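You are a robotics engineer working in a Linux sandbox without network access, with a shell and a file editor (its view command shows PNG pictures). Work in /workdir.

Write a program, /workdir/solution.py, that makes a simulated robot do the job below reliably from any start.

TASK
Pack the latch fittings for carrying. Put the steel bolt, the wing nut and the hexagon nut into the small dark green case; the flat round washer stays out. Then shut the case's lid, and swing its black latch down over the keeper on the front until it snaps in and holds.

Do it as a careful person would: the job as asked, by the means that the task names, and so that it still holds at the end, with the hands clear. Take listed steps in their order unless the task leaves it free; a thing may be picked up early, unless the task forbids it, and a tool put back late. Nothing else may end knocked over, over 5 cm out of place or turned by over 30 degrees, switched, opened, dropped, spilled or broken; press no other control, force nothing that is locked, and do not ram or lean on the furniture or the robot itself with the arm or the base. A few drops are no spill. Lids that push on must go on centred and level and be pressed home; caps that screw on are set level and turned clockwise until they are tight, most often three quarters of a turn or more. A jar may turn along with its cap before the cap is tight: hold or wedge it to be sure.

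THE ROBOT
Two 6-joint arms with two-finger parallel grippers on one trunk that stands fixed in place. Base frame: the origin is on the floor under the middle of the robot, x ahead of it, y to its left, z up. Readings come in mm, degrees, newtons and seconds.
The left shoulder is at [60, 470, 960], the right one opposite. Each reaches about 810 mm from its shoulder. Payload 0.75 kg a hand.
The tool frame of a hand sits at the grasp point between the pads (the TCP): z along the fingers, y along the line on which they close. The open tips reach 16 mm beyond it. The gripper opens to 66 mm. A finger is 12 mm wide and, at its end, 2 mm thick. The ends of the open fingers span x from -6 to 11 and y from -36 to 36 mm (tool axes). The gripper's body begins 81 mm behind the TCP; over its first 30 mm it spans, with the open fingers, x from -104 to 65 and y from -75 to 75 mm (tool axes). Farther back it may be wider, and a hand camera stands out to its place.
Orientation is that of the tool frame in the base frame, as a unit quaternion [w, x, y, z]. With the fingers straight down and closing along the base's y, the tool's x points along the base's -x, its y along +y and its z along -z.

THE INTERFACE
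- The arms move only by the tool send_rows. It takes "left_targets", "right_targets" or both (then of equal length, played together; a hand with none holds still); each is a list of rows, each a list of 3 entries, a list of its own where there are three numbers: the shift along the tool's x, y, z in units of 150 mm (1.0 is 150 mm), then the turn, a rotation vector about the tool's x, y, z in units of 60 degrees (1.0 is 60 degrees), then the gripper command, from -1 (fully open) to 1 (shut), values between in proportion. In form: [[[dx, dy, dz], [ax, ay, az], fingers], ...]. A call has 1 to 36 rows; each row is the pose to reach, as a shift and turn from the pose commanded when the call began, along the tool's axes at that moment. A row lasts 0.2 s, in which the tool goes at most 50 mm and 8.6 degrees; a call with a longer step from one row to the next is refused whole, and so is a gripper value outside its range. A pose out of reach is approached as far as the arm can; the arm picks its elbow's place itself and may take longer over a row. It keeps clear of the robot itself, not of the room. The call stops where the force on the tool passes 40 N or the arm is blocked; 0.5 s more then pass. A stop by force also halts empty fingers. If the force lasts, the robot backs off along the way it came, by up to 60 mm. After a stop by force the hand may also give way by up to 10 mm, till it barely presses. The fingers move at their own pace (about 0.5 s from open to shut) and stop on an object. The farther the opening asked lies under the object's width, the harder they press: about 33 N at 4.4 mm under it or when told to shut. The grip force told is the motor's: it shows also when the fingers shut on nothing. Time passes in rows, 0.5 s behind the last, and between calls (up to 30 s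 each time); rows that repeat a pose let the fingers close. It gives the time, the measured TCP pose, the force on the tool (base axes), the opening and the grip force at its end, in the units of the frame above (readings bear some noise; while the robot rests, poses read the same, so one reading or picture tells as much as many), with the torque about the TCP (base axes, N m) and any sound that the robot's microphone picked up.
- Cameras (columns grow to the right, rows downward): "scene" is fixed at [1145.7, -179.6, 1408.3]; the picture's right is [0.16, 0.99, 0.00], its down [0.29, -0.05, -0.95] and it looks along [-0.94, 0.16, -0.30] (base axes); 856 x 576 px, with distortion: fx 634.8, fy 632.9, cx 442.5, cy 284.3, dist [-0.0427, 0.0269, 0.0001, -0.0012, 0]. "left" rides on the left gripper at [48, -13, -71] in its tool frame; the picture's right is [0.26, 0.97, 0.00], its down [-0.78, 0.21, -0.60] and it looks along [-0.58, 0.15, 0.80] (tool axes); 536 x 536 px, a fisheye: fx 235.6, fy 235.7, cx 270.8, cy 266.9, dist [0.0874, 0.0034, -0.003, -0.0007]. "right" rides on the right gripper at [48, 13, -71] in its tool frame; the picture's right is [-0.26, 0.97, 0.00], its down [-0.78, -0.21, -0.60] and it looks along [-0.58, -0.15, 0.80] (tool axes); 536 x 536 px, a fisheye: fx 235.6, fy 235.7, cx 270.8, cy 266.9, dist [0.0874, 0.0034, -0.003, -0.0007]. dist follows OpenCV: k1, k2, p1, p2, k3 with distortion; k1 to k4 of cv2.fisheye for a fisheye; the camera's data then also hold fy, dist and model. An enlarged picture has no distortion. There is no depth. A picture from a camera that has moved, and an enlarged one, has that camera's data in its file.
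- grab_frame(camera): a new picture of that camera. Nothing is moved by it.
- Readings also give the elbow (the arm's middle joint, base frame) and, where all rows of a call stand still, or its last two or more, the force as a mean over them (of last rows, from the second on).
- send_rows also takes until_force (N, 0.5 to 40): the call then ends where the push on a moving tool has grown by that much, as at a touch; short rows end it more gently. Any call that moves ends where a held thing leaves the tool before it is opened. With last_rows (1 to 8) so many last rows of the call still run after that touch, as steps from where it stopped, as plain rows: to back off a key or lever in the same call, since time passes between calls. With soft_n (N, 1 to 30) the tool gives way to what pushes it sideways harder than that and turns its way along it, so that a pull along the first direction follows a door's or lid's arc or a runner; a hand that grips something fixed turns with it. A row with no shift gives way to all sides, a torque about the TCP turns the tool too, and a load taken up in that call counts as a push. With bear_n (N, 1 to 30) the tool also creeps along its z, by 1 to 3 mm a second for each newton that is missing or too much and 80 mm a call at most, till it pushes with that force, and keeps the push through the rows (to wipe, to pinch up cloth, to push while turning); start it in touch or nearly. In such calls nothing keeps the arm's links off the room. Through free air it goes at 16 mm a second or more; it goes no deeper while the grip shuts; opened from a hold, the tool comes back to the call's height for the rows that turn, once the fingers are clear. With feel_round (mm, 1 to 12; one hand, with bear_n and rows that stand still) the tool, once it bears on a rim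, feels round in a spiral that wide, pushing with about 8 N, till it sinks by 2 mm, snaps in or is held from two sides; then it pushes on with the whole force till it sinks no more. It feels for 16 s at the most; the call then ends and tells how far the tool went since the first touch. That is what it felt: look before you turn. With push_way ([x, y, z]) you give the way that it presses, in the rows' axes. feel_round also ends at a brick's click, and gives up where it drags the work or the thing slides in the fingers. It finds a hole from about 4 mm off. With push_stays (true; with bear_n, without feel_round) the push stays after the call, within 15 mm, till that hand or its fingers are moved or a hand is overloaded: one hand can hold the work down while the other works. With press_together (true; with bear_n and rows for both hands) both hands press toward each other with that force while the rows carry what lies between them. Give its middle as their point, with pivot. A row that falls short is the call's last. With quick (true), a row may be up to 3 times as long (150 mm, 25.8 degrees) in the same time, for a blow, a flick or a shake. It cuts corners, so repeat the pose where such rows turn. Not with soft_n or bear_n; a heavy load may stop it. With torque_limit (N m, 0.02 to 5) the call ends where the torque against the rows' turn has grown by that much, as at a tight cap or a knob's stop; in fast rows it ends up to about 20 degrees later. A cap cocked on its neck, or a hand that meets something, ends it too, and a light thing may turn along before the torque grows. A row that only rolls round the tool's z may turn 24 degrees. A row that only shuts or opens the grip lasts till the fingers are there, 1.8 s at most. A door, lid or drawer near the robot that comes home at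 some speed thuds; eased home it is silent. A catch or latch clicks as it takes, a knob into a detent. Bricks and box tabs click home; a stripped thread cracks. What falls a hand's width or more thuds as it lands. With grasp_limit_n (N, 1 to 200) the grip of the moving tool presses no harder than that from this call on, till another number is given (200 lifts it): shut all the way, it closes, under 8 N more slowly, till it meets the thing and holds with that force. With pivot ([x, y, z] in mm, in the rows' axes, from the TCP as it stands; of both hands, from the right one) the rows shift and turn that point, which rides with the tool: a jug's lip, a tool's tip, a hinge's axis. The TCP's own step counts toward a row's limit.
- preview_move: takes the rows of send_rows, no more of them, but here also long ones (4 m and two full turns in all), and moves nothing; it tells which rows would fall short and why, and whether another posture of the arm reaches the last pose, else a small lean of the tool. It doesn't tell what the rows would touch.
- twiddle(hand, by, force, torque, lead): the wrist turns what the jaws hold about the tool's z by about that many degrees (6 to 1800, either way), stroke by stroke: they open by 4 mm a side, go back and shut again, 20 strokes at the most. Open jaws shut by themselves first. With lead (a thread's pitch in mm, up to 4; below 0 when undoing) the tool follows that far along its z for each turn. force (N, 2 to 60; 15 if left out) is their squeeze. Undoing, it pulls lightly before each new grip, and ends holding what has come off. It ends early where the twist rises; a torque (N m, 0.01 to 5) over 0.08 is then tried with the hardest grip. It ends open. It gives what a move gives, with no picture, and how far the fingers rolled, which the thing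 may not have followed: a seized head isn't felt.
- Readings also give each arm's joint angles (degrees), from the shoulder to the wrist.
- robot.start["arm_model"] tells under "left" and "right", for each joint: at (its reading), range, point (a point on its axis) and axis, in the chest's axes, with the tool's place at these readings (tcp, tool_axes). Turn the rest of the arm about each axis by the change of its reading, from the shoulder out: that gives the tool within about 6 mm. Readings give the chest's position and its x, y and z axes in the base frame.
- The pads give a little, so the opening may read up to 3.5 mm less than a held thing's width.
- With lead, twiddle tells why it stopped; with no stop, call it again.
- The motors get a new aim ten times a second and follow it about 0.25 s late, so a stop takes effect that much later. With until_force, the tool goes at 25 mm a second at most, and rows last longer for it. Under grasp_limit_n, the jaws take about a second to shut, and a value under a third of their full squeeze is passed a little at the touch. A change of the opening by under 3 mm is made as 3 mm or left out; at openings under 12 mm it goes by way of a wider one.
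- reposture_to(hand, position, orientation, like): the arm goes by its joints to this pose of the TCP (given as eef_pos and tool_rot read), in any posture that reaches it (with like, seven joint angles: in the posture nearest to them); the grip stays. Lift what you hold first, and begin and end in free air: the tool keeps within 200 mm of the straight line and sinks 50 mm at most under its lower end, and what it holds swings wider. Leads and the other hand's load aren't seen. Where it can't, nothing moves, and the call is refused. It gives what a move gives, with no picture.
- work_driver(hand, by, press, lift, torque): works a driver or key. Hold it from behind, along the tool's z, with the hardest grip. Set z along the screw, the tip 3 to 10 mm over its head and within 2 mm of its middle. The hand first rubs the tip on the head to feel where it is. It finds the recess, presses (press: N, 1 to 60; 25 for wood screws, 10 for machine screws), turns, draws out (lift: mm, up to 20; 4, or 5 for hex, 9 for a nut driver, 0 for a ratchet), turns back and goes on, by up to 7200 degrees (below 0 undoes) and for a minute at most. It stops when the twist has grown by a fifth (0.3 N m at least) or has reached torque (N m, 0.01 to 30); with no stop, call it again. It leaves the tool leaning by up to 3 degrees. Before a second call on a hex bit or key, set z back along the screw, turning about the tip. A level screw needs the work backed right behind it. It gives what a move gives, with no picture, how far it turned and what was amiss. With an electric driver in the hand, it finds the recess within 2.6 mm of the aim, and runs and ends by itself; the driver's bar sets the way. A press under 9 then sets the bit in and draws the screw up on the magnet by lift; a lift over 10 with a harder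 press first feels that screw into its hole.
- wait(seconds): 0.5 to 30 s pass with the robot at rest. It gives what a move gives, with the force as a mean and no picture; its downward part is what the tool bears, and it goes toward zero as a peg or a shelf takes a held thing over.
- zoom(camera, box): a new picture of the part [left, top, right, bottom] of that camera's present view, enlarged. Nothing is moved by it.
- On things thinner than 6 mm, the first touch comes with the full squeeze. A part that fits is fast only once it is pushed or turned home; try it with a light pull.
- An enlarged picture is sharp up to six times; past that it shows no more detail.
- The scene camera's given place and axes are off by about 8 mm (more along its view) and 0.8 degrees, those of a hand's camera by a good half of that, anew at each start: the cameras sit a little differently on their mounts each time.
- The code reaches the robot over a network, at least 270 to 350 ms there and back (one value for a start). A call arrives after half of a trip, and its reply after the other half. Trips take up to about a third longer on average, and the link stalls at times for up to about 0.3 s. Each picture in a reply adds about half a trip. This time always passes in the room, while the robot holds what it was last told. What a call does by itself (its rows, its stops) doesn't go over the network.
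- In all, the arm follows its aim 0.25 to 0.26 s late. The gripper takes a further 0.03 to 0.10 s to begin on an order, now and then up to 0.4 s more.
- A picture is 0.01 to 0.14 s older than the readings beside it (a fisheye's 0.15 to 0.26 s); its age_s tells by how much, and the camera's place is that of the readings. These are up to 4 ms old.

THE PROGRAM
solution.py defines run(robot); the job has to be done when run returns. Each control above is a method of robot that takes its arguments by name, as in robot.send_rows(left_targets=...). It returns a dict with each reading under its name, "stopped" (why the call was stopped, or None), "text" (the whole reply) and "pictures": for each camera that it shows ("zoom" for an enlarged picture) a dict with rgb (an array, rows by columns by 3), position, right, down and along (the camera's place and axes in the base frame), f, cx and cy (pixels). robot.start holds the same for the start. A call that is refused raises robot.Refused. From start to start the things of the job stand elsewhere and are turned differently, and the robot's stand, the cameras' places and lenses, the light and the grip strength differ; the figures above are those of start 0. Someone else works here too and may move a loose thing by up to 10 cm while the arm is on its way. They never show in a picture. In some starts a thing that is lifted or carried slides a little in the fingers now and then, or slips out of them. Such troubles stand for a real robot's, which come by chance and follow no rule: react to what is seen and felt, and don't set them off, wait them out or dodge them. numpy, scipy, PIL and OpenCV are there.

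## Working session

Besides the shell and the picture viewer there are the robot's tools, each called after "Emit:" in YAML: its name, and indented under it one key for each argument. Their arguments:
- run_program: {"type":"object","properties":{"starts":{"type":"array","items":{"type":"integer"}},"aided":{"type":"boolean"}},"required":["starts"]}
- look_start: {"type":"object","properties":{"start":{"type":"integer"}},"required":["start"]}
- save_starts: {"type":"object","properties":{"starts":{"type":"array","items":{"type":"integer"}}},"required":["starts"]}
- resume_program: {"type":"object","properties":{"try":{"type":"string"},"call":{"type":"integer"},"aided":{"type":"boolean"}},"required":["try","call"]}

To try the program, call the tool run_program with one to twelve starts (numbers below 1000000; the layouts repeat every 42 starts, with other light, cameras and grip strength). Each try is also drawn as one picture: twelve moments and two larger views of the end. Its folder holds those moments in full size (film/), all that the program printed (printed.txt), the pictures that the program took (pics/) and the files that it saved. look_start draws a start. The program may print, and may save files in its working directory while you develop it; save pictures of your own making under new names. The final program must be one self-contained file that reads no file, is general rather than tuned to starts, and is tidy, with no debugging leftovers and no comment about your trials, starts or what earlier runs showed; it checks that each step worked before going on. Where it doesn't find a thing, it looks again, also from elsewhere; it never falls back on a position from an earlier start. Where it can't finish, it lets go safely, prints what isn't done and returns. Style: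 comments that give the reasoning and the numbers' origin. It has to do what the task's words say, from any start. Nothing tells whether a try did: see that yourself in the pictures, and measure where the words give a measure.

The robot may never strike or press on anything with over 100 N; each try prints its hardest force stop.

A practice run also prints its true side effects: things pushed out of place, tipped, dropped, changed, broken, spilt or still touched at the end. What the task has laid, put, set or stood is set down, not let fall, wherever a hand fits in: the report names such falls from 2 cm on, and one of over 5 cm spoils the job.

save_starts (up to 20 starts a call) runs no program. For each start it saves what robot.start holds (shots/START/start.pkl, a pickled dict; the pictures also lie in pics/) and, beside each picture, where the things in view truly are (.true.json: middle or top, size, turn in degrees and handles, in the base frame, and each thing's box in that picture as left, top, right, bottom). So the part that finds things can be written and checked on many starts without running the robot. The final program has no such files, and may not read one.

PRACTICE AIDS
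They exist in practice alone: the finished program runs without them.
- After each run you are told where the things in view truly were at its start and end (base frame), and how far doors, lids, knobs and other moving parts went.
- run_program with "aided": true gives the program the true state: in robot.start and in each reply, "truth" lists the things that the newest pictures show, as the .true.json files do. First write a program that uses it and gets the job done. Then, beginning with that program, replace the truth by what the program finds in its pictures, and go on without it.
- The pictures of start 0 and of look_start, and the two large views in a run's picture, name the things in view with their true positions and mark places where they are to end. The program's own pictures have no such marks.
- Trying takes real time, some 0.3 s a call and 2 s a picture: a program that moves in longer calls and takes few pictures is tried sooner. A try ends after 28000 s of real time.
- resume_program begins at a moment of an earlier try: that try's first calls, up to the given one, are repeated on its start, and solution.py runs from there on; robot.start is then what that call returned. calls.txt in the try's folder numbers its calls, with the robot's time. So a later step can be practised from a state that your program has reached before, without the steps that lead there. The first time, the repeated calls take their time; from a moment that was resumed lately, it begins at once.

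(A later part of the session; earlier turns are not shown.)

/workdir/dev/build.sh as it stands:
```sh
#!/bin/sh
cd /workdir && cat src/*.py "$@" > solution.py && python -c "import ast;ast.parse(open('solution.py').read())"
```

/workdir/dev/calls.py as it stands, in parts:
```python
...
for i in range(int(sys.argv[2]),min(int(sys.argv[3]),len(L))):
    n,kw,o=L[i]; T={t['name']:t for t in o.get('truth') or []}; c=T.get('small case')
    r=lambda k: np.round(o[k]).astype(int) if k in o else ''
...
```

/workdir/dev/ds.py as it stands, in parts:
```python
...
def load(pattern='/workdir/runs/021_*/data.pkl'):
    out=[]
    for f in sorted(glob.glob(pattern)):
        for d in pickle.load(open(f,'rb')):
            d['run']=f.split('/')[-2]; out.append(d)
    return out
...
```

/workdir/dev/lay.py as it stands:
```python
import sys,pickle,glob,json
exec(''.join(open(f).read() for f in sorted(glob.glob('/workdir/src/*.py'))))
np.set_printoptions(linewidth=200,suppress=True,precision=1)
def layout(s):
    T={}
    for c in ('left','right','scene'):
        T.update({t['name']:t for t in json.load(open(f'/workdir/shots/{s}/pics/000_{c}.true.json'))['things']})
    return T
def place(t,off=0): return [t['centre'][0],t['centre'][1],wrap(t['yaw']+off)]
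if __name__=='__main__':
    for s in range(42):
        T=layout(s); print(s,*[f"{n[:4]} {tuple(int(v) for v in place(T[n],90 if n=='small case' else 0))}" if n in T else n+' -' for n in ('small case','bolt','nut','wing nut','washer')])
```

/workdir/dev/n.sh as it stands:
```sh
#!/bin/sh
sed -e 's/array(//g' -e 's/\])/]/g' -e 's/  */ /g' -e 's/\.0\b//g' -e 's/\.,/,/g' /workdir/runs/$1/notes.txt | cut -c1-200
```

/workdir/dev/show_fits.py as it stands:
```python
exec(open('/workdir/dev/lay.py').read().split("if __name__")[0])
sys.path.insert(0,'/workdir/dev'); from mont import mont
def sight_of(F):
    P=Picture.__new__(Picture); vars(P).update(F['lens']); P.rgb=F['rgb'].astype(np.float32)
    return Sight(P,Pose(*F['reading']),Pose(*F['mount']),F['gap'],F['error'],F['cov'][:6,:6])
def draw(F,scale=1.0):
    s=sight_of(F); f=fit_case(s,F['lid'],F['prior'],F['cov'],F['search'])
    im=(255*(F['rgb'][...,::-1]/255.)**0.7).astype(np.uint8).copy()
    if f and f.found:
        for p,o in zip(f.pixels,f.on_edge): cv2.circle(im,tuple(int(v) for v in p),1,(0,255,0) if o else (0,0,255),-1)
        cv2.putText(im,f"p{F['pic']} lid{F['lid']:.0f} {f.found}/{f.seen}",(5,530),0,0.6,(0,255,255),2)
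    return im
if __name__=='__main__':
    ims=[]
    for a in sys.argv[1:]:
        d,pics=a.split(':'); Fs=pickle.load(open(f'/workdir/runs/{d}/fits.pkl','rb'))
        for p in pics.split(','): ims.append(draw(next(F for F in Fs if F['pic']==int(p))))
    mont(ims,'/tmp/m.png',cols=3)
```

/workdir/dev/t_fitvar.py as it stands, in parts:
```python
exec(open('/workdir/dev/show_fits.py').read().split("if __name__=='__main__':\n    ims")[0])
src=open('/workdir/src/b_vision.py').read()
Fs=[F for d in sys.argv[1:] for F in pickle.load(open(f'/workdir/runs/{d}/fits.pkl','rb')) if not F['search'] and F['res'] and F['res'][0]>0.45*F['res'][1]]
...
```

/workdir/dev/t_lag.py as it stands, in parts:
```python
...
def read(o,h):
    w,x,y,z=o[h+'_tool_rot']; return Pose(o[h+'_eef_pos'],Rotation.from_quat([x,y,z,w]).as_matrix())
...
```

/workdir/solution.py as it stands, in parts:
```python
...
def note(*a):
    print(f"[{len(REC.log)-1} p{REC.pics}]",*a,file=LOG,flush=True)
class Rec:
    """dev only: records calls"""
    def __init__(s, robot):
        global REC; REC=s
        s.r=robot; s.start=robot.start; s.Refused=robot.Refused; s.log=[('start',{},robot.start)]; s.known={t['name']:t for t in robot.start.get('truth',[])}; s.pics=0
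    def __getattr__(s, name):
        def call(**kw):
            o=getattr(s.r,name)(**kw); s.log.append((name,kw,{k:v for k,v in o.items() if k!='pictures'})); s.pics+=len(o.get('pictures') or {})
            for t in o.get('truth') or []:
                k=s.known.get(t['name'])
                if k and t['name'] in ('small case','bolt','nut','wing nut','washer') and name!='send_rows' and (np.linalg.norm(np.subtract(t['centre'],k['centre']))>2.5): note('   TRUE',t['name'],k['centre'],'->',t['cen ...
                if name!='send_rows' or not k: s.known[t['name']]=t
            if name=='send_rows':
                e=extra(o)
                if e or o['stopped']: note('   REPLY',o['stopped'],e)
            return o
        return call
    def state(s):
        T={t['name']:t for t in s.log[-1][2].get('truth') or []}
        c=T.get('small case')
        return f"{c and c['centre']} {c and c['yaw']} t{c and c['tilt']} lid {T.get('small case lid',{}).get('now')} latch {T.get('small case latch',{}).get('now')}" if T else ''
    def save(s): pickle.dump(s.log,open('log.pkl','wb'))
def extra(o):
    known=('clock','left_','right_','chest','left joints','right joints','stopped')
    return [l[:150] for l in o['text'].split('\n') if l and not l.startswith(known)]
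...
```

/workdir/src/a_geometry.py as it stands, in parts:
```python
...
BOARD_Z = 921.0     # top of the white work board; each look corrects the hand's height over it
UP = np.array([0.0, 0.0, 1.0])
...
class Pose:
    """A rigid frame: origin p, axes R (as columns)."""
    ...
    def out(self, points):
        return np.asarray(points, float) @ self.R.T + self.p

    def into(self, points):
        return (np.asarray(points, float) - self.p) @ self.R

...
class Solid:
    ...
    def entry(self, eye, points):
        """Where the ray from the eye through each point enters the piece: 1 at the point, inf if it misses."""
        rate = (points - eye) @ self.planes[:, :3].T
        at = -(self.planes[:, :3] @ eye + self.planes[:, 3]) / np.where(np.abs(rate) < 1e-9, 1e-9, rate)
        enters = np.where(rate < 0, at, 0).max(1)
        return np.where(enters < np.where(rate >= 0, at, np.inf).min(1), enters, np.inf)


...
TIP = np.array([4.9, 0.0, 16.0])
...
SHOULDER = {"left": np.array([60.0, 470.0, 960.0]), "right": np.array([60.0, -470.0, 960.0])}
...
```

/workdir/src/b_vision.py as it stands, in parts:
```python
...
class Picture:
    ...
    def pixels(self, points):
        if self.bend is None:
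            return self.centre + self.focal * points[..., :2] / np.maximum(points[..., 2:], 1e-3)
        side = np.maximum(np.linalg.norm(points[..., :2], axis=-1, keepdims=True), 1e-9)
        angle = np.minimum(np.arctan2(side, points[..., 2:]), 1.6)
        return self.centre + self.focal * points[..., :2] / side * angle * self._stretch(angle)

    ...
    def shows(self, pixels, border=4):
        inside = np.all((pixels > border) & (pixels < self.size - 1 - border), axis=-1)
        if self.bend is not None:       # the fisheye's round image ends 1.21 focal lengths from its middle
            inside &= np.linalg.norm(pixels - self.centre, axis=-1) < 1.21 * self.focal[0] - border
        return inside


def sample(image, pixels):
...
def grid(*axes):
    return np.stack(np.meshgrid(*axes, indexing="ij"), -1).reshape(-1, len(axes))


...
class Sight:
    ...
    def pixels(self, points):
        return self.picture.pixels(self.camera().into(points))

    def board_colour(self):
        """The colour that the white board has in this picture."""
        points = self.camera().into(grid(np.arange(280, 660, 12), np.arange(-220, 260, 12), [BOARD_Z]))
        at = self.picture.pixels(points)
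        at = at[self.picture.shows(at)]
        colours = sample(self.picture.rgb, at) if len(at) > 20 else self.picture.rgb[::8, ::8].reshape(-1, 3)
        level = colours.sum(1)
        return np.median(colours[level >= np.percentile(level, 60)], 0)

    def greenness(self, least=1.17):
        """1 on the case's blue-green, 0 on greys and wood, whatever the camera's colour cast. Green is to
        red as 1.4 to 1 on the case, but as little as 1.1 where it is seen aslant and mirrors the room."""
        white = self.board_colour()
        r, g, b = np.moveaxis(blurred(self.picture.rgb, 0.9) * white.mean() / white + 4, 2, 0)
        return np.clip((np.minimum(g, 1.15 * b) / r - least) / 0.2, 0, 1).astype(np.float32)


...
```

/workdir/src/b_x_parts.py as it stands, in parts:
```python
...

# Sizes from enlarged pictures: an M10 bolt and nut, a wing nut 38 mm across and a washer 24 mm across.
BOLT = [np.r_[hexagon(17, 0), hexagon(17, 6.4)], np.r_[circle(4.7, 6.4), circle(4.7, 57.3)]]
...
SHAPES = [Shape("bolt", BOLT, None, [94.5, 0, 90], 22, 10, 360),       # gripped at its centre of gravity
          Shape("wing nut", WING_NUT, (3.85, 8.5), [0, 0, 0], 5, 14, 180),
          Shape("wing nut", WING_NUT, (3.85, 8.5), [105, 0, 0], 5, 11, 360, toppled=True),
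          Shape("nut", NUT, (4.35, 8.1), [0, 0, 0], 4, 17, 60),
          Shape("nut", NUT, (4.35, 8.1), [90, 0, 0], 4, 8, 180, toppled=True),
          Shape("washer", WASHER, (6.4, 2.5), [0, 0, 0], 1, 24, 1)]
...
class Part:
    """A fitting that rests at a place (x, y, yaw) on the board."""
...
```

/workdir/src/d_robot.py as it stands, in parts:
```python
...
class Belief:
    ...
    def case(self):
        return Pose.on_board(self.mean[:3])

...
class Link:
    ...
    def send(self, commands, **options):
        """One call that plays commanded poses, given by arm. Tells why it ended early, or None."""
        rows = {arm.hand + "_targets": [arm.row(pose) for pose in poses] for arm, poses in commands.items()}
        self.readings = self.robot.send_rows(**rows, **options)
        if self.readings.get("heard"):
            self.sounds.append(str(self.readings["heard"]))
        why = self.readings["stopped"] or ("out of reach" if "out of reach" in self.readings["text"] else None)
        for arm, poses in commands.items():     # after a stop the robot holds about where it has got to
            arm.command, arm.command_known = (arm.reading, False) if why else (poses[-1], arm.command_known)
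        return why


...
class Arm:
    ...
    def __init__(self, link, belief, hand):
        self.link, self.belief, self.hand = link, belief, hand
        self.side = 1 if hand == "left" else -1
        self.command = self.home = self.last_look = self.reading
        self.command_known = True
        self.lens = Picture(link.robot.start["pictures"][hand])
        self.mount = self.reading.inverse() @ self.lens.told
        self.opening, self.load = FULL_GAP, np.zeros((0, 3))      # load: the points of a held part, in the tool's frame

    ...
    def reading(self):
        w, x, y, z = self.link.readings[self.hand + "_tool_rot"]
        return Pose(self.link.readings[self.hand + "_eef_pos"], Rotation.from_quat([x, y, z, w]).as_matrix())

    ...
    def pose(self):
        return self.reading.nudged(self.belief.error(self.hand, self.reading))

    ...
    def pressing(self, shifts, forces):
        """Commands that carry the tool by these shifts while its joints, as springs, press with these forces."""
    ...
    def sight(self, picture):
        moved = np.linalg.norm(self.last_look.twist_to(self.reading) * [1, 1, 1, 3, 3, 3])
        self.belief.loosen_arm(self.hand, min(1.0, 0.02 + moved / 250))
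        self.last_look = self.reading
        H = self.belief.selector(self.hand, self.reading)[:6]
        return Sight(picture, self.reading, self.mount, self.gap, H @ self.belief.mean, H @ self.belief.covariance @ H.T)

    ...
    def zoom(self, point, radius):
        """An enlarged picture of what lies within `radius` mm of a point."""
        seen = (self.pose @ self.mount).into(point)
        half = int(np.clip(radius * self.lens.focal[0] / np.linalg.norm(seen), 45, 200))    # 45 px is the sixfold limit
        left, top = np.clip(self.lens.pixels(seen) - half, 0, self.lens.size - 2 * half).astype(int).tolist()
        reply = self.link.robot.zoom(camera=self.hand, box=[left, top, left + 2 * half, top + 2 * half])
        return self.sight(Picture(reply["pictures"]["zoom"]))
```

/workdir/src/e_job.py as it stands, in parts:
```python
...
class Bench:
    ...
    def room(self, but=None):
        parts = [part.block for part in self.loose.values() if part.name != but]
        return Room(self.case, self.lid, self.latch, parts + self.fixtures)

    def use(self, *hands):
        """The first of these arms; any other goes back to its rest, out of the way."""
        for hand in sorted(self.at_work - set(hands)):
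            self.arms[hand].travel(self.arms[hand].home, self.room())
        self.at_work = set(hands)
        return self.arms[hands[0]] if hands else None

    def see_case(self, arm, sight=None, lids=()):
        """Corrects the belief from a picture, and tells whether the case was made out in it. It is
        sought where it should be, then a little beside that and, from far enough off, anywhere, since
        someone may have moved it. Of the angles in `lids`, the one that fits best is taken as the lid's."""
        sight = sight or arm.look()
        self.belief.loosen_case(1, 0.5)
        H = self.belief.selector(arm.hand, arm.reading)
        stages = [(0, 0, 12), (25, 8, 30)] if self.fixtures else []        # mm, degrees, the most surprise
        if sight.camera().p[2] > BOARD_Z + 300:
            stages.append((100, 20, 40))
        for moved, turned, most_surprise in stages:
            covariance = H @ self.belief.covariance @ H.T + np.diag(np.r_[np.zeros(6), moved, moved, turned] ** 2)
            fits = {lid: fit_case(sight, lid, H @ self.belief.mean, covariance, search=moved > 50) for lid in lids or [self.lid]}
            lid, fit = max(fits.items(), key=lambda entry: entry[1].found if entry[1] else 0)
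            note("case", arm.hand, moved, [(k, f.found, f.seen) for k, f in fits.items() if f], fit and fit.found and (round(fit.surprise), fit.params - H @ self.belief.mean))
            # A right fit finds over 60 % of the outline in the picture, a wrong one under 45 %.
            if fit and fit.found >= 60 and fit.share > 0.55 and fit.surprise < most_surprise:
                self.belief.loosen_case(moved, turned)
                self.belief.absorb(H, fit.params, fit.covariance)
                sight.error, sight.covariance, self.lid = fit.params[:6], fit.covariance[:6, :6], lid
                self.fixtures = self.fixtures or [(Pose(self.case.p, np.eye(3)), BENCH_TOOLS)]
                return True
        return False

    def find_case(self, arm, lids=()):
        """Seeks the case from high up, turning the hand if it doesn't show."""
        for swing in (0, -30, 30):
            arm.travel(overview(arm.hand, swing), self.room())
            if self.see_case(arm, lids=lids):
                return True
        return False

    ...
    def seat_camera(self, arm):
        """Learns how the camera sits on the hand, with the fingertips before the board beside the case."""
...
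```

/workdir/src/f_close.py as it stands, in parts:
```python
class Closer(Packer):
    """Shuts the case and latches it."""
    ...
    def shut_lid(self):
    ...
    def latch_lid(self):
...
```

```bash
cd /workdir && cat > dev/devlog.py <<'EOF'


import pickle, time, traceback, base64, zlib
np.set_printoptions(linewidth=200, suppress=True, precision=1, legacy='1.25')
LOG=open('notes.txt','w'); REC=None; JOB=None; SNAPS={}
def note(*a):
    print(f"[{len(REC.log)-1} p{REC.pics}]",*a,file=LOG,flush=True)
def snapshot(j):
    P=lambda p:(p.p.tolist(),p.R.tolist()); T=lambda d:{n:(SHAPES.index(p.shape),p.place.tolist()) for n,p in d.items()}
    return dict(mean=j.belief.mean.tolist(),cov=j.belief.covariance.tolist(),lid=j.lid,latch=j.latch,at_work=sorted(j.at_work),loose=T(j.loose),packed=T(j.packed),slid=j.slid.tolist(),
        fix=[(P(f),s) for f,s in j.fixtures],sounds=list(j.link.sounds),
        arms={h:dict(command=P(a.command),home=P(a.home),last_look=P(a.last_look),mount=P(a.mount),opening=a.opening,command_known=a.command_known,load=a.load.tolist()) for h,a in j.arms.items()})
def restore(robot,S,cls):
    start=dict(robot.start); start['pictures']={h:robot.grab_frame(camera=h)['pictures'][h] for h in SHOULDER}; robot.start=start
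    j=cls(robot); j.belief.mean=np.array(S['mean']); j.belief.covariance=np.array(S['cov']); j.lid,j.latch,j.at_work,j.slid=S['lid'],S['latch'],set(S['at_work']),np.array(S['slid'])
    j.loose,j.packed=({n:Part(SHAPES[i],p) for n,(i,p) in S[k].items()} for k in ('loose','packed')); j.fixtures=[(Pose(*f),s) for f,s in S['fix']]; j.link.sounds=S['sounds']
    for h,A in S['arms'].items():
        for k,v in A.items(): setattr(j.arms[h],k,Pose(*v) if k in('command','home','last_look','mount') else np.array(v).reshape(-1,3) if k=='load' else v)
    return j
class Rec:
    """dev only: records calls"""
    def __init__(s, robot):
        global REC; REC=s
        s.r=robot; s.start=robot.start; s.Refused=robot.Refused; s.log=[('start',{},{k:v for k,v in robot.start.items() if k!='pictures'})]; s.known={t['name']:t for t in robot.start.get('truth',[])}; s.pics=0
    def __getattr__(s, name):
        def call(**kw):
            if JOB: SNAPS[len(s.log)-1]=snapshot(JOB)
            o=getattr(s.r,name)(**kw); s.log.append((name,kw,{k:v for k,v in o.items() if k!='pictures'})); s.pics+=len(o.get('pictures') or {})
            for t in o.get('truth') or []:
                k=s.known.get(t['name'])
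                if k and t['name'] in ('small case','bolt','nut','wing nut','washer') and name!='send_rows' and (np.linalg.norm(np.subtract(t['centre'],k['centre']))>2.5): note('   TRUE',t['name'],k['centre'],'->',t['centre'],t['yaw'],t['tilt'])
                if name!='send_rows' or not k: s.known[t['name']]=t
            if name=='send_rows':
                e=extra(o)
                if e or o['stopped']: note('   REPLY',o['stopped'],e)
            return o
        return call
    def state(s):
        T={t['name']:t for t in s.log[-1][2].get('truth') or []}
        c=T.get('small case')
        return f"{c and c['centre']} {c and c['yaw']} t{c and c['tilt']} lid {T.get('small case lid',{}).get('now')} latch {T.get('small case latch',{}).get('now')}" if T else ''
    def save(s):
        pickle.dump(s.log,open('log.pkl','wb')); pickle.dump(SNAPS,open('snaps.pkl','wb')); pickle.dump(FITS,open('fits.pkl','wb'))
def extra(o):
    known=('clock','left_','right_','chest','left joints','right joints','stopped','stops so far')
    return [l[:150] for l in o['text'].split('\n') if l and not l.startswith(known)]
_fit_case=fit_case; FITS=[]
def fit_case(sight,lid,prior,cov,search):
    f=_fit_case(sight,lid,prior,cov,search)
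    FITS.append(dict(pic=REC.pics,rgb=sight.picture.rgb.astype(np.uint8),lens={k:v for k,v in vars(sight.picture).items() if k not in('rgb','told')},reading=(sight.reading.p,sight.reading.R),mount=(sight.mount.p,sight.mount.R),gap=sight.gap,error=sight.error,lid=lid,prior=prior,cov=cov,search=search,truth=dict(REC.known),res=f and (f.found,f.seen,f.params)))
    return f
def experiment(body,snap=None):
    def run(robot):
        global JOB
        robot=Rec(robot); t=time.time()
        JOB=restore(robot,pickle.loads(zlib.decompress(base64.b64decode(snap))),Closer) if snap else Closer(robot)
        try: body(JOB,robot)
        except Exception: note(traceback.format_exc()); print('EXC')
        print(list(JOB.packed),JOB.link.sounds,len(robot.log),robot.pics,round(time.time()-t)); robot.save()
    return run
EOF
cat > dev/snap.py <<'EOF'
import pickle,sys,zlib,base64
S=pickle.load(open(f'/workdir/runs/{sys.argv[1]}/snaps.pkl','rb'))[int(sys.argv[2])]
open('/workdir/dev/_snap.py','w').write("\nSNAP='"+base64.b64encode(zlib.compress(pickle.dumps(S))).decode()+"'\n")
EOF
python dev/show_fits.py 024_start13:11 024_start21:9,8 024_start38:8,11,13; dev/n.sh 024_start13 | grep -v 'stops so far' | sed -n 5,40p
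```

```text
[8 p4] case right 0 [(105, 115, 127)] (2, [ 4.1, -0.5, -3.4, -0.5, 0.5, -1.7, 0.4, -8. , -2. ])
[11 p5] case left 0 [(105, 0, 41)] 0
[11 p5] case left 25 [(105, 0, 41)] 0
[11 p5] case left 100 [] None
[13 p6] case left 0 [(105, 340, 419)] (4, [12.2, 7.8, -5.3, 2.3, -2.2, 1.8, -5.6, 2.1, 1.2])
[15 p7] mount left [ 3.8 3.4 -3.2 -0.2 -0.3 -0. ] 181 182
[15 p7] case left 0 [(105, 137, 141)] (2, [ 0.4, -0.4, 2.3, 0.6, 0.6, -0.7, -0.9, 1. , 0.5])
[15 p7] sweep right 0.3 35 14 [ 14.1 6.3 -28. 0.8]
[18 p8] case right 0 [(105, 191, 208)] (2, [ 9.1, 0.9, -3. , -0.2, 0. , -1.1, 2.8, 2.5, 0.5])
[20 p9] case right 0 [(105, 109, 135)] (1, [ 0.3, 0.2, -1.3, 0.3, -0. , -0.1, 0.6, 0.4, 0.2])
[25 p10] case right 0 [(0, 129, 155), (105, 84, 210)] (2, [-2.8, 1. , 0.4, 0.1, 0.1, 0.6, 0.9, -0.8, 0.2])
[25 p10] [476, -212, 958] -92 t0 lid -0 latch 79.2
[25 p10] latch right [(0.2, 35, 6), (2.2, 19, 8)]
[27 p11] case right 0 [(0, 16, 233)] (1, [-2.5, -1. , -0.9, -0. , -0.1, 0.4, 0.6, 0.2, 0.1])
[27 p11] case right 25 [(0, 19, 237)] (2, [ 0.1, -0.5, 3.6, 0. , 0.5, 0. , -0.2, 9.1, -1.8])
[29 p12] case right 0 [(0, 208, 239)] (0, [ 0.4, -0.3, 1.5, -0.1, -0.4, -0.1, 0.1, -0.2, 0. ])
[34 p13] case left 0 [(0, 177, 253)] (3, [-5.6, -4.5, -1.4, -0.6, -0.3, 0.3, 1.8, 1.7, -0.3])
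[36 p14] case left 0 [(0, 136, 179)] (1, [ 0.2, -1.1, 0.3, 0.3, 0.1, 0.2, -0.6, 0.8, 0. ])
[41 p14] squeeze 0 ([-74, 2, 48.], [ 6, -20, -8.]) ([60, -3, 83.], [-8, -2, -4.]) [482, -212, 958] -93 t0 lid -0 latch 5.7
[42 p14] squeeze 5 ([-71, 6, 45.], [ 5, -23, -3.]) ([61, -1, 83.], [12, -2, -1.]) [485, -211, 958] -93 t0 lid -0 latch 5.2
[43 p14] squeeze 10 ([-69, 7, 45.], [ -3, -17, -3.]) ([61, 1, 82.], [15, -2, 0.]) [486, -209, 958] -93 t0 lid -0 latch 4.6
[44 p14] squeeze 15 ([-69, 10, 44.], [ -4, -24, -2.]) ([60, 2, 82.], [ 2, -4, 1.]) [486, -208, 958] -94 t0 lid -0 latch 4
[45 p14] REPLY None ['heard: click']
[45 p14] squeeze 20 ([-67, 14, 43.], [-11, -15, -2.]) ([60, 3, 82.], [-4, -4, 3.]) [486, -205, 958] -95 t0 lid -0 latch -0
[46 p14] released ([-67, 15, 42.], [-2, 3, 0.]) ([60, 3, 82.], [-17, -2, 0.]) [486, -205, 958] -95 t0 lid -0 latch -0
```

View /tmp/m.png

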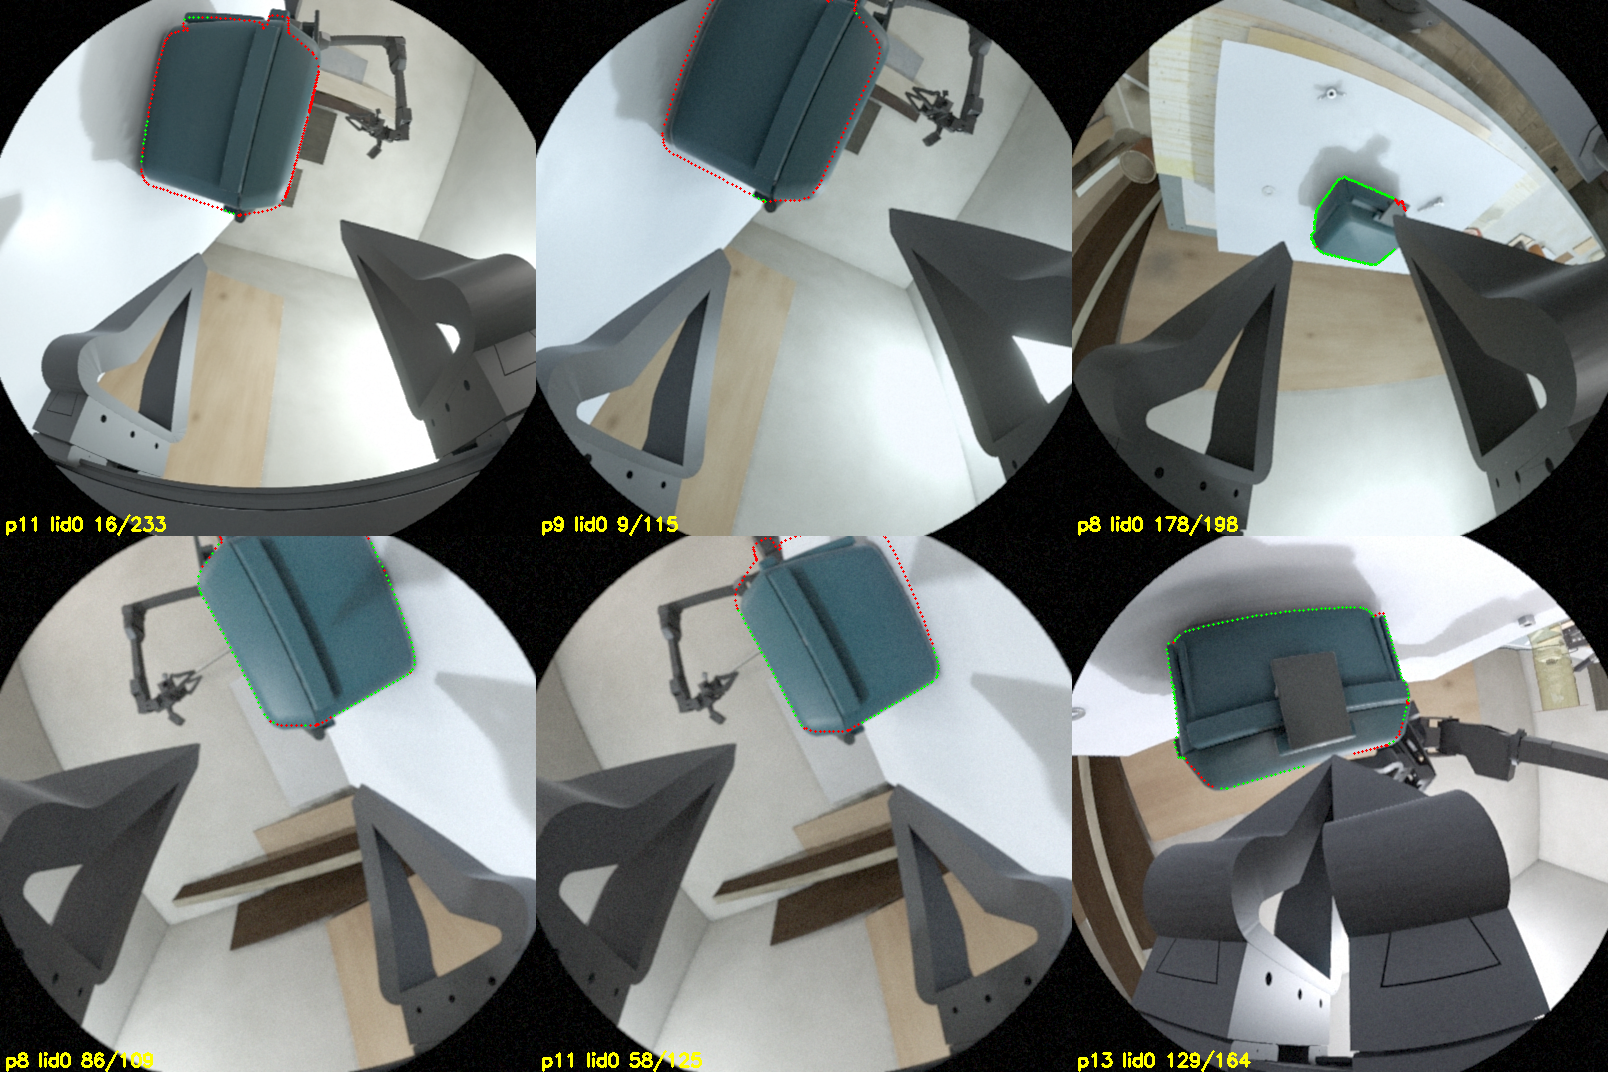

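```bash
cd /workdir && cat > dev/t_white.py <<'EOF'
import glob
src=open('/workdir/dev/show_fits.py').read().split("if __name__=='__main__':\n    ims")[0]; exec(src)
for d in sys.argv[1:]:
    Fs=pickle.load(open(f'/workdir/runs/{d}/fits.pkl','rb')); seen=set(); out=[]
    for F in Fs:
        if (F['pic'],F['lid']) in seen: continue
        seen.add((F['pic'],F['lid'])); s=sight_of(F); w=s.board_colour(); f=fit_case(s,F['lid'],F['prior'],F['cov'],F['search'])
        out.append(f"p{F['pic']} l{F['lid']:.0f} w{w.mean():.0f} g/r{w[1]/w[0]:.2f} {F['res'] and F['res'][:2]}->{f and (f.found,f.seen)}")
    print(d); print(' | '.join(out))
EOF
python dev/t_white.py 024_start13 024_start21
python - <<'EOF'
p='/workdir/src/b_vision.py'; s=open(p).read()
old=s[s.index("    def board_colour(self):"):s.index("    def greenness(")]
new='''    def board_colour(self):
        """The colour that the white board has in this picture; where it is hidden, that of the pale room."""
        at = self.pixels(grid(np.arange(280, 660, 12), np.arange(-330, 330, 12), [BOARD_Z]))
        colours, everywhere = sample(self.picture.rgb, at[self.picture.shows(at)]), self.picture.rgb[::8, ::8].reshape(-1, 3)
        colours = colours[colours.sum(1) > 0.55 * np.percentile(everywhere.sum(1), 95)]
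        colours = colours if len(colours) > 20 else everywhere
        level = colours.sum(1)
        return np.median(colours[level >= np.percentile(level, 60)], 0)

'''
open(p,'w').write(s.replace(old,new))
EOF
python dev/t_white.py 024_start13 024_start21
```

```text
024_start13
p1 l105 w247 g/r1.06 (321, 367)->(321, 367) | p4 l105 w89 g/r1.11 (115, 127)->(115, 127) | p5 l105 w214 g/r1.09 (0, 41)->(0, 41) | p6 l105 w220 g/r1.09 (340, 419)->(340, 419) | p7 l105 w220 g/r1.09 (137, 141)->(137, 141) | p8 l105 w217 g/r1.06 (191, 208)->(191, 208) | p9 l105 w250 g/r1.06 (109, 135)->(109, 135) | p10 l0 w242 g/r1.06 (129, 155)->(129, 155) | p10 l105 w242 g/r1.06 (84, 210)->(84, 210) | p11 l0 w50 g/r1.45 (16, 233)->(16, 233) | p12 l0 w243 g/r1.06 (208, 239)->(208, 239) | p13 l0 w194 g/r1.10 (177, 253)->(177, 253) | p14 l0 w193 g/r1.11 (136, 179)->(136, 179)
024_start21
p1 l105 w222 g/r1.10 (361, 407)->(361, 407) | p2 l105 w42 g/r1.35 (279, 345)->(279, 345) | p3 l105 w186 g/r1.05 (218, 315)->(218, 315) | p4 l105 w189 g/r1.05 (105, 108)->(105, 108) | p5 l105 w198 g/r1.11 (323, 419)->(323, 419) | p6 l105 w211 g/r1.11 (189, 271)->(189, 271) | p7 l0 w193 g/r1.11 (99, 165)->(99, 165) | p7 l105 w193 g/r1.11 (108, 290)->(108, 290) | p8 l0 w222 g/r1.10 (178, 198)->(178, 198) | p8 l105 w222 g/r1.10 (118, 368)->(118, 368) | p9 l0 w39 g/r1.68 (9, 115)->(9, 115) | p10 l0 w232 g/r1.10 (221, 242)->(221, 242) | p11 l0 w205 g/r1.05 (171, 236)->(171, 236) | p12 l0 w197 g/r1.05 (116, 157)->(116, 157)
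024_start13
p1 l105 w247 g/r1.05 (321, 367)->(320, 366) | p4 l105 w233 g/r1.06 (115, 127)->(118, 127) | p5 l105 w216 g/r1.09 (0, 41)->(0, 41) | p6 l105 w221 g/r1.09 (340, 419)->(361, 420) | p7 l105 w223 g/r1.09 (137, 141)->(137, 141) | p8 l105 w219 g/r1.06 (191, 208)->(191, 208) | p9 l105 w251 g/r1.05 (109, 135)->(109, 135) | p10 l0 w243 g/r1.06 (129, 155)->(125, 155) | p10 l105 w243 g/r1.06 (84, 210)->(85, 210) | p11 l0 w250 g/r1.06 (16, 233)->(200, 235) | p12 l0 w243 g/r1.06 (208, 239)->(208, 239) | p13 l0 w209 g/r1.10 (177, 253)->(186, 253) | p14 l0 w220 g/r1.10 (136, 179)->(137, 179)
024_start21
p1 l105 w223 g/r1.10 (361, 407)->(358, 407) | p2 l105 w196 g/r1.11 (279, 345)->(307, 347) | p3 l105 w189 g/r1.04 (218, 315)->(218, 315) | p4 l105 w193 g/r1.05 (105, 108)->(105, 108) | p5 l105 w204 g/r1.11 (323, 419)->(322, 421) | p6 l105 w225 g/r1.11 (189, 271)->(191, 271) | p7 l0 w196 g/r1.11 (99, 165)->(99, 165) | p7 l105 w196 g/r1.11 (108, 290)->(108, 290) | p8 l0 w223 g/r1.10 (178, 198)->(176, 198) | p8 l105 w223 g/r1.10 (118, 368)->(118, 368) | p9 l0 w211 g/r1.11 (9, 115)->(94, 116) | p10 l0 w233 g/r1.10 (221, 242)->(222, 242) | p11 l0 w206 g/r1.05 (171, 236)->(168, 235) | p12 l0 w199 g/r1.05 (116, 157)->(116, 157)
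```

```bash
cd /workdir && python - <<'EOF'
p='/workdir/src/e_job.py'; s=open(p).read()
s=s.replace("key=lambda entry: entry[1].found if entry[1] else 0)","key=lambda entry: entry[1].found * entry[1].share if entry[1] else 0)")
open(p,'w').write(s)
p='/workdir/dev/devlog.py'; s=open(p).read()
s=s.replace("        print(list(JOB.packed)","        SNAPS[len(robot.log)-1]=snapshot(JOB)\n        print(list(JOB.packed)")
open(p,'w').write(s)
EOF
cat > dev/exp16.py <<'EOF'
class Halt(BaseException): pass
def halt(*a): raise Halt()
def body(job,robot):
    for hand in ('right','left'):
        arm=job.use(hand); job.find_case(arm); job.seat_camera(arm)
    job.shut_lid(); note(robot.state()); job.squeeze=halt
    try: job.latch_lid()
    except Halt: note('halt',robot.state())
run=experiment(body)
EOF
dev/build.sh dev/devlog.py dev/exp16.py
```

```text
(no output)
```

Emit:
run_program:
  starts: [38]
  aided: true

```text
start 38: the program ran to its end; ended at 86 s after 29 calls; force stops 0; side effects: bit case latch1 is still touched; picture: runs/025_start38/film.png
truly, at the start (base frame, mm): bolt middle [326.0, 214.0, 930.0], turned -55.0 degrees; small case middle [492.0, 83.0, 958.0], turned -99.0 degrees; wing nut middle [324.0, -182.0, 931.0], turned 8.0 degrees; nut middle [443.0, 307.0, 925.0], turned 125.0 degrees; small case lid middle [594.0, 66.0, 1054.0], turned to 105.0 degrees (shut 0.0, open 105.0); small case latch middle [612.0, 63.0, 1139.0], turned to 80.0 degrees (shut 0.0, open 80.0); glue spreader middle [575.0, 655.0, 1021.0], turned -65.0 degrees; used sanding disc middle [535.0, 505.0, 851.0], turned -90.0 degrees; grinder pad middle [535.0, 505.0, 844.0], turned to 0.0 degrees (shut 0.0, open 360.0); cut-off glue bottle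 middle [575.0, 655.0, 885.0], turned -90.0 degrees
truly, at the end (base frame, mm): bolt middle [326.0, 214.0, 930.0], turned -55.0 degrees; small case middle [493.0, 83.0, 958.0], turned -100.0 degrees; wing nut middle [324.0, -182.0, 931.0], turned 8.0 degrees; nut middle [443.0, 307.0, 925.0], turned 125.0 degrees; small case lid middle [498.0, 82.0, 1015.0], turned to -0.0 degrees (shut 0.0, open 105.0); small case latch middle [424.0, 94.0, 988.0], turned to 5.8 degrees (shut 0.0, open 80.0); laminated sleeve middle [483.0, 77.0, 835.0], turned -86.0 degrees; washer middle [500.0, -110.0, 922.0], turned -90.0 degrees; flat file middle [605.0, 425.0, 752.0], turned 3.0 degrees; laminate chip middle [390.0, -265.0, 751.0], turned -30.0 degrees; used sanding disc middle [535.0, 505.0, 851.0], turned -90.0 degrees; grinder pad middle [535.0, 505.0, 844.0], turned to 0.0 degrees (shut 0.0, open 360.0)
truly, parts that move: small case lid turns from 0 (shut) to 105 (open) degrees: 105 at the start, -0 to 105 on the way, -0 at the end; small case latch turns from 0 (shut) to 80 (open) degrees: 80 at the start, 5.8 to 80 on the way, 5.8 at the end; grinder pad turns from 0 (shut) to 360 (open) degrees: 0 at the start, 0 to 0 on the way, 0 at the end
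[] [] 30 10 151
```

```bash
cd /workdir && grep -n "bear_n\|press_together\|push_stays\|soft_n" dev/exp*.py dev/base.py | cut -c1-220; python dev/snap.py 025_start38 29; for r in 015 016 017 018 019 020; do grep -c . runs/${r}_start23/calls.txt; grep -o "bear_n[^,]*\|press_together" runs/${r}_start23/solution.py | sort | uniq -c; done
```

```text
dev/exp5.py:28:    O.play([O.command],rest=9,bear_n=15,push_way=(O.command.R.T@-UP).tolist(),push_stays=True); rep('hold',O); print(link.readings['text'][-300:]); zs()
dev/exp9.py:14:    L.play([L.command]*12,bear_n=25,push_way=(L.command.R.T@-UP).tolist(),push_stays=True); rep('held')
dev/exp9.py:16:        o=link.send_rows(right_targets=[O.row(O.command)]*12,bear_n=F,push_way=(O.pose.R.T@B.case.R[:,0]).tolist(),push_stays=True); rep(f'push {F}')
64
50
56
      1 bear_n=25
      1 bear_n=F
64
60
60
```

View /workdir/runs/025_start38/film.png

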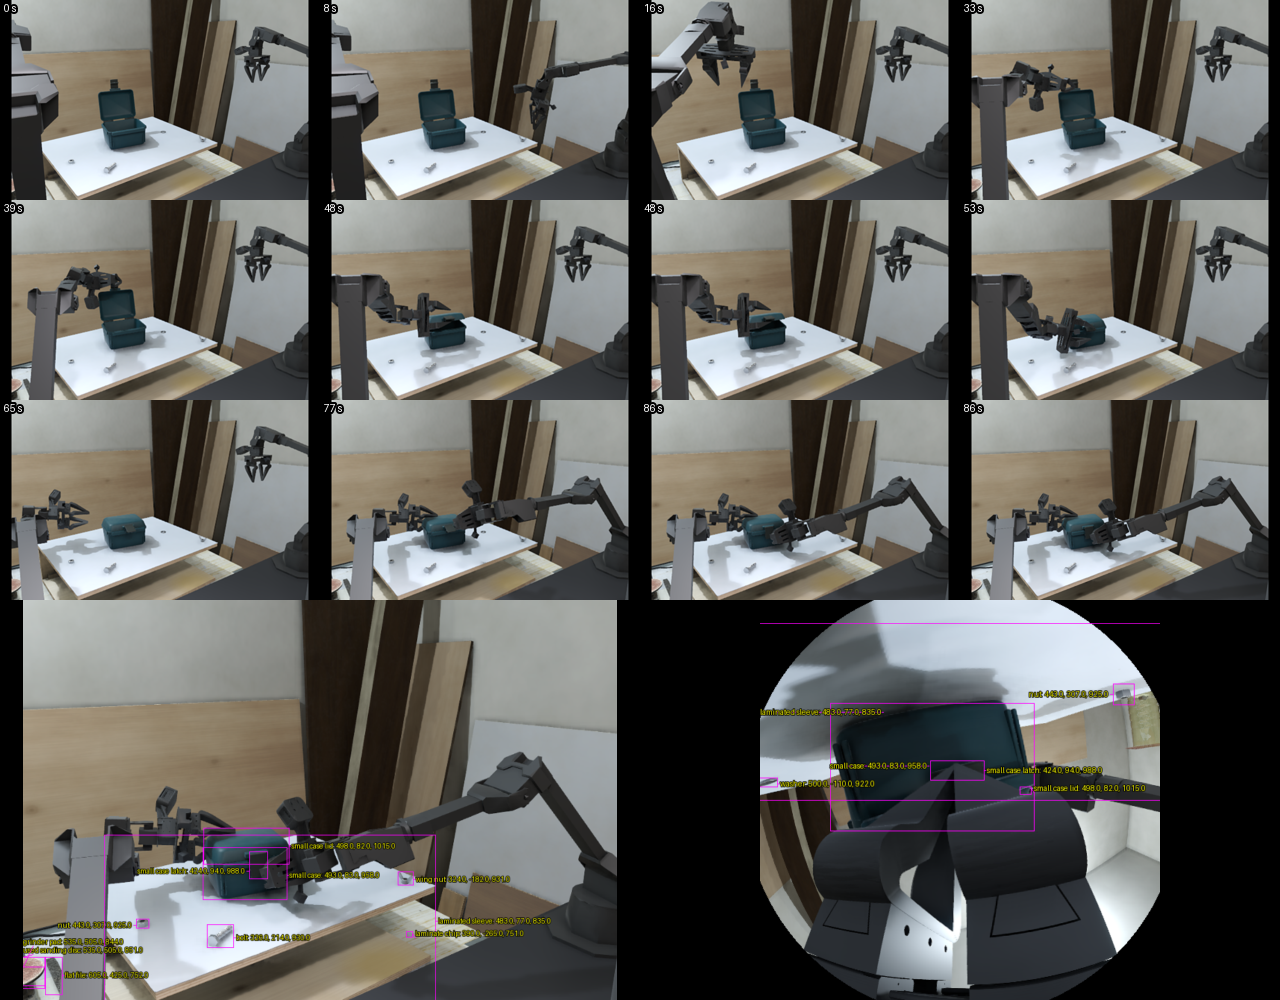

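```bash
cd /workdir && cat > dev/exp17.py <<'EOF'
def tell(job,tag):
    note(tag,*[(job.case.into(a.pose.out(TIP)).round(), np.round(job.link.readings[a.hand + "_ft_force"])) for a in job.arms.values()], REC.state())
def body(job,robot):
    backer,pusher=job.arms['left'],job.arms['right']; self=job
    inward, aside = self.case.R[:, 0], self.case.R[:, 1] * pusher.side
    forces = np.r_[np.zeros(4), np.linspace(1, 45, 36)]
    shifts = np.outer(0.4 * np.arange(1, len(forces) + 1), aside)
    ramps = {pusher: pusher.pressing(shifts, np.outer(forces + 2, inward-0.35*UP)),
             backer: backer.pressing(shifts, np.outer(0.9 * forces, -inward - 0.2 * UP))}
    for done in range(0, len(forces), 4):
        if self.latched: break
        why = self.link.send({arm: ramp[done:done + 4] for arm, ramp in ramps.items()}); tell(job,round(forces[done+3]))
        if why: break
    robot.grab_frame(camera='right'); robot.zoom(camera='scene',box=[300,200,500,400])
run=experiment(body,SNAP)
EOF
dev/build.sh dev/devlog.py dev/_snap.py dev/exp17.py
```

```text
(no output)
```

Emit:
resume_program:
  try: "025_start38"
  call: 29
  aided: true

```text
start 38: the program ran to its end; ended at 102 s after 12 calls; force stops 1, the hardest at 40 N; side effects: bit case is still touched; bit case lid is still touched; bit case latch1 is still touched; picture: runs/026_start38/film.png
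truly, at the start (base frame, mm): bolt middle [326.0, 214.0, 930.0], turned -55.0 degrees; small case middle [492.0, 83.0, 958.0], turned -99.0 degrees; wing nut middle [324.0, -182.0, 931.0], turned 8.0 degrees; nut middle [443.0, 307.0, 925.0], turned 125.0 degrees; small case lid middle [594.0, 66.0, 1054.0], turned to 105.0 degrees (shut 0.0, open 105.0); small case latch middle [612.0, 63.0, 1139.0], turned to 80.0 degrees (shut 0.0, open 80.0); glue spreader middle [575.0, 655.0, 1021.0], turned -65.0 degrees; used sanding disc middle [535.0, 505.0, 851.0], turned -90.0 degrees; grinder pad middle [535.0, 505.0, 844.0], turned to 0.0 degrees (shut 0.0, open 360.0); cut-off glue bottle middle [575.0, 655.0, 885.0], turned -90.0 degrees
truly, at the end (base frame, mm): bolt middle [326.0, 214.0, 930.0], turned -55.0 degrees; small case middle [499.0, 66.0, 958.0], turned -90.0 degrees; wing nut middle [324.0, -182.0, 931.0], turned 8.0 degrees; nut middle [443.0, 307.0, 925.0], turned 125.0 degrees; small case lid middle [504.0, 66.0, 1015.0], turned to -0.0 degrees (shut 0.0, open 105.0); small case latch middle [429.0, 65.0, 988.0], turned to 5.8 degrees (shut 0.0, open 80.0); laminated sleeve middle [483.0, 77.0, 835.0], turned -86.0 degrees; washer middle [500.0, -110.0, 922.0], turned -90.0 degrees; laminate chip middle [390.0, -265.0, 751.0], turned -30.0 degrees; flat file middle [605.0, 425.0, 752.0], turned 3.0 degrees; used sanding disc middle [535.0, 505.0, 851.0], turned -90.0 degrees; grinder pad middle [535.0, 505.0, 844.0], turned to 0.0 degrees (shut 0.0, open 360.0)
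truly, parts that move: small case lid turns from 0 (shut) to 105 (open) degrees: 105 at the start, -0 to 105 on the way, -0 at the end; small case latch turns from 0 (shut) to 80 (open) degrees: 80 at the start, 5 to 80 on the way, 5.8 at the end; grinder pad turns from 0 (shut) to 360 (open) degrees: 0 at the start, 0 to 0 on the way, 0 at the end
[] [] 13 4 59
```

```bash
cd /workdir && dev/n.sh $(ls runs | tail -1)
```

```text
[3 p2] 0 ([55, 13, 86.], [-14, 6, -3.]) ([-75, -3, 44.], [ 6, 20, -2.]) [498, 82, 958] -99 t0 lid -0 latch 5.8
[4 p2] 5 ([54, 10, 87.], [-14, 6, -2.]) ([-68, -10, 38.], [ 3, 15, -4.]) [501, 80, 958] -99 t0 lid -0 latch 5.7
[5 p2] 10 ([54, 9, 86.], [-19, 8, 2.]) ([-65, -13, 35.], [ 1, 21, -2.]) [502, 78, 958] -98 t0 lid -0 latch 5.2
[6 p2] 15 ([54, 8, 85.], [-5, 5, 4.]) ([-57, -20, 29.], [-4, 12, -4.]) [501, 75, 958] -95 t0 lid -0 latch 5
[7 p2] 20 ([50, 4, 83.], [-21, 11, 2.]) ([-49, -27, 23.], [-2, 18, -4.]) [498, 70, 960] -93 t1 lid 0.2 latch 5.5
[8 p2] 25 ([50, 4, 82.], [31, -2, 7.]) ([-47, -31, 19.], [-6, 19, -2.]) [498, 68, 958] -91 t0 lid 0.1 latch 5.8
[9 p2] 30 ([50, 4, 82.], [-0, 7, 5.]) ([-46, -32, 18.], [-9, 24, -0.]) [498, 67, 958] -91 t0 lid -0 latch 5.8
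[10 p2] REPLY stopped in row 4 (left hand): the force on the tool passed its limit at 40 N (the readings are from after the stop); the commanded pose is now the measured one []
[10 p2] 35 ([50, 3, 82.], [-3, 1, 0.]) ([-46, -34, 17.], [ -5, -12, -1.]) [499, 65, 958] -90 t0 lid -0 latch 5.8
[11 p3] TRUE small case [493, 83, 958] -> [499, 66, 958] -90 0
```

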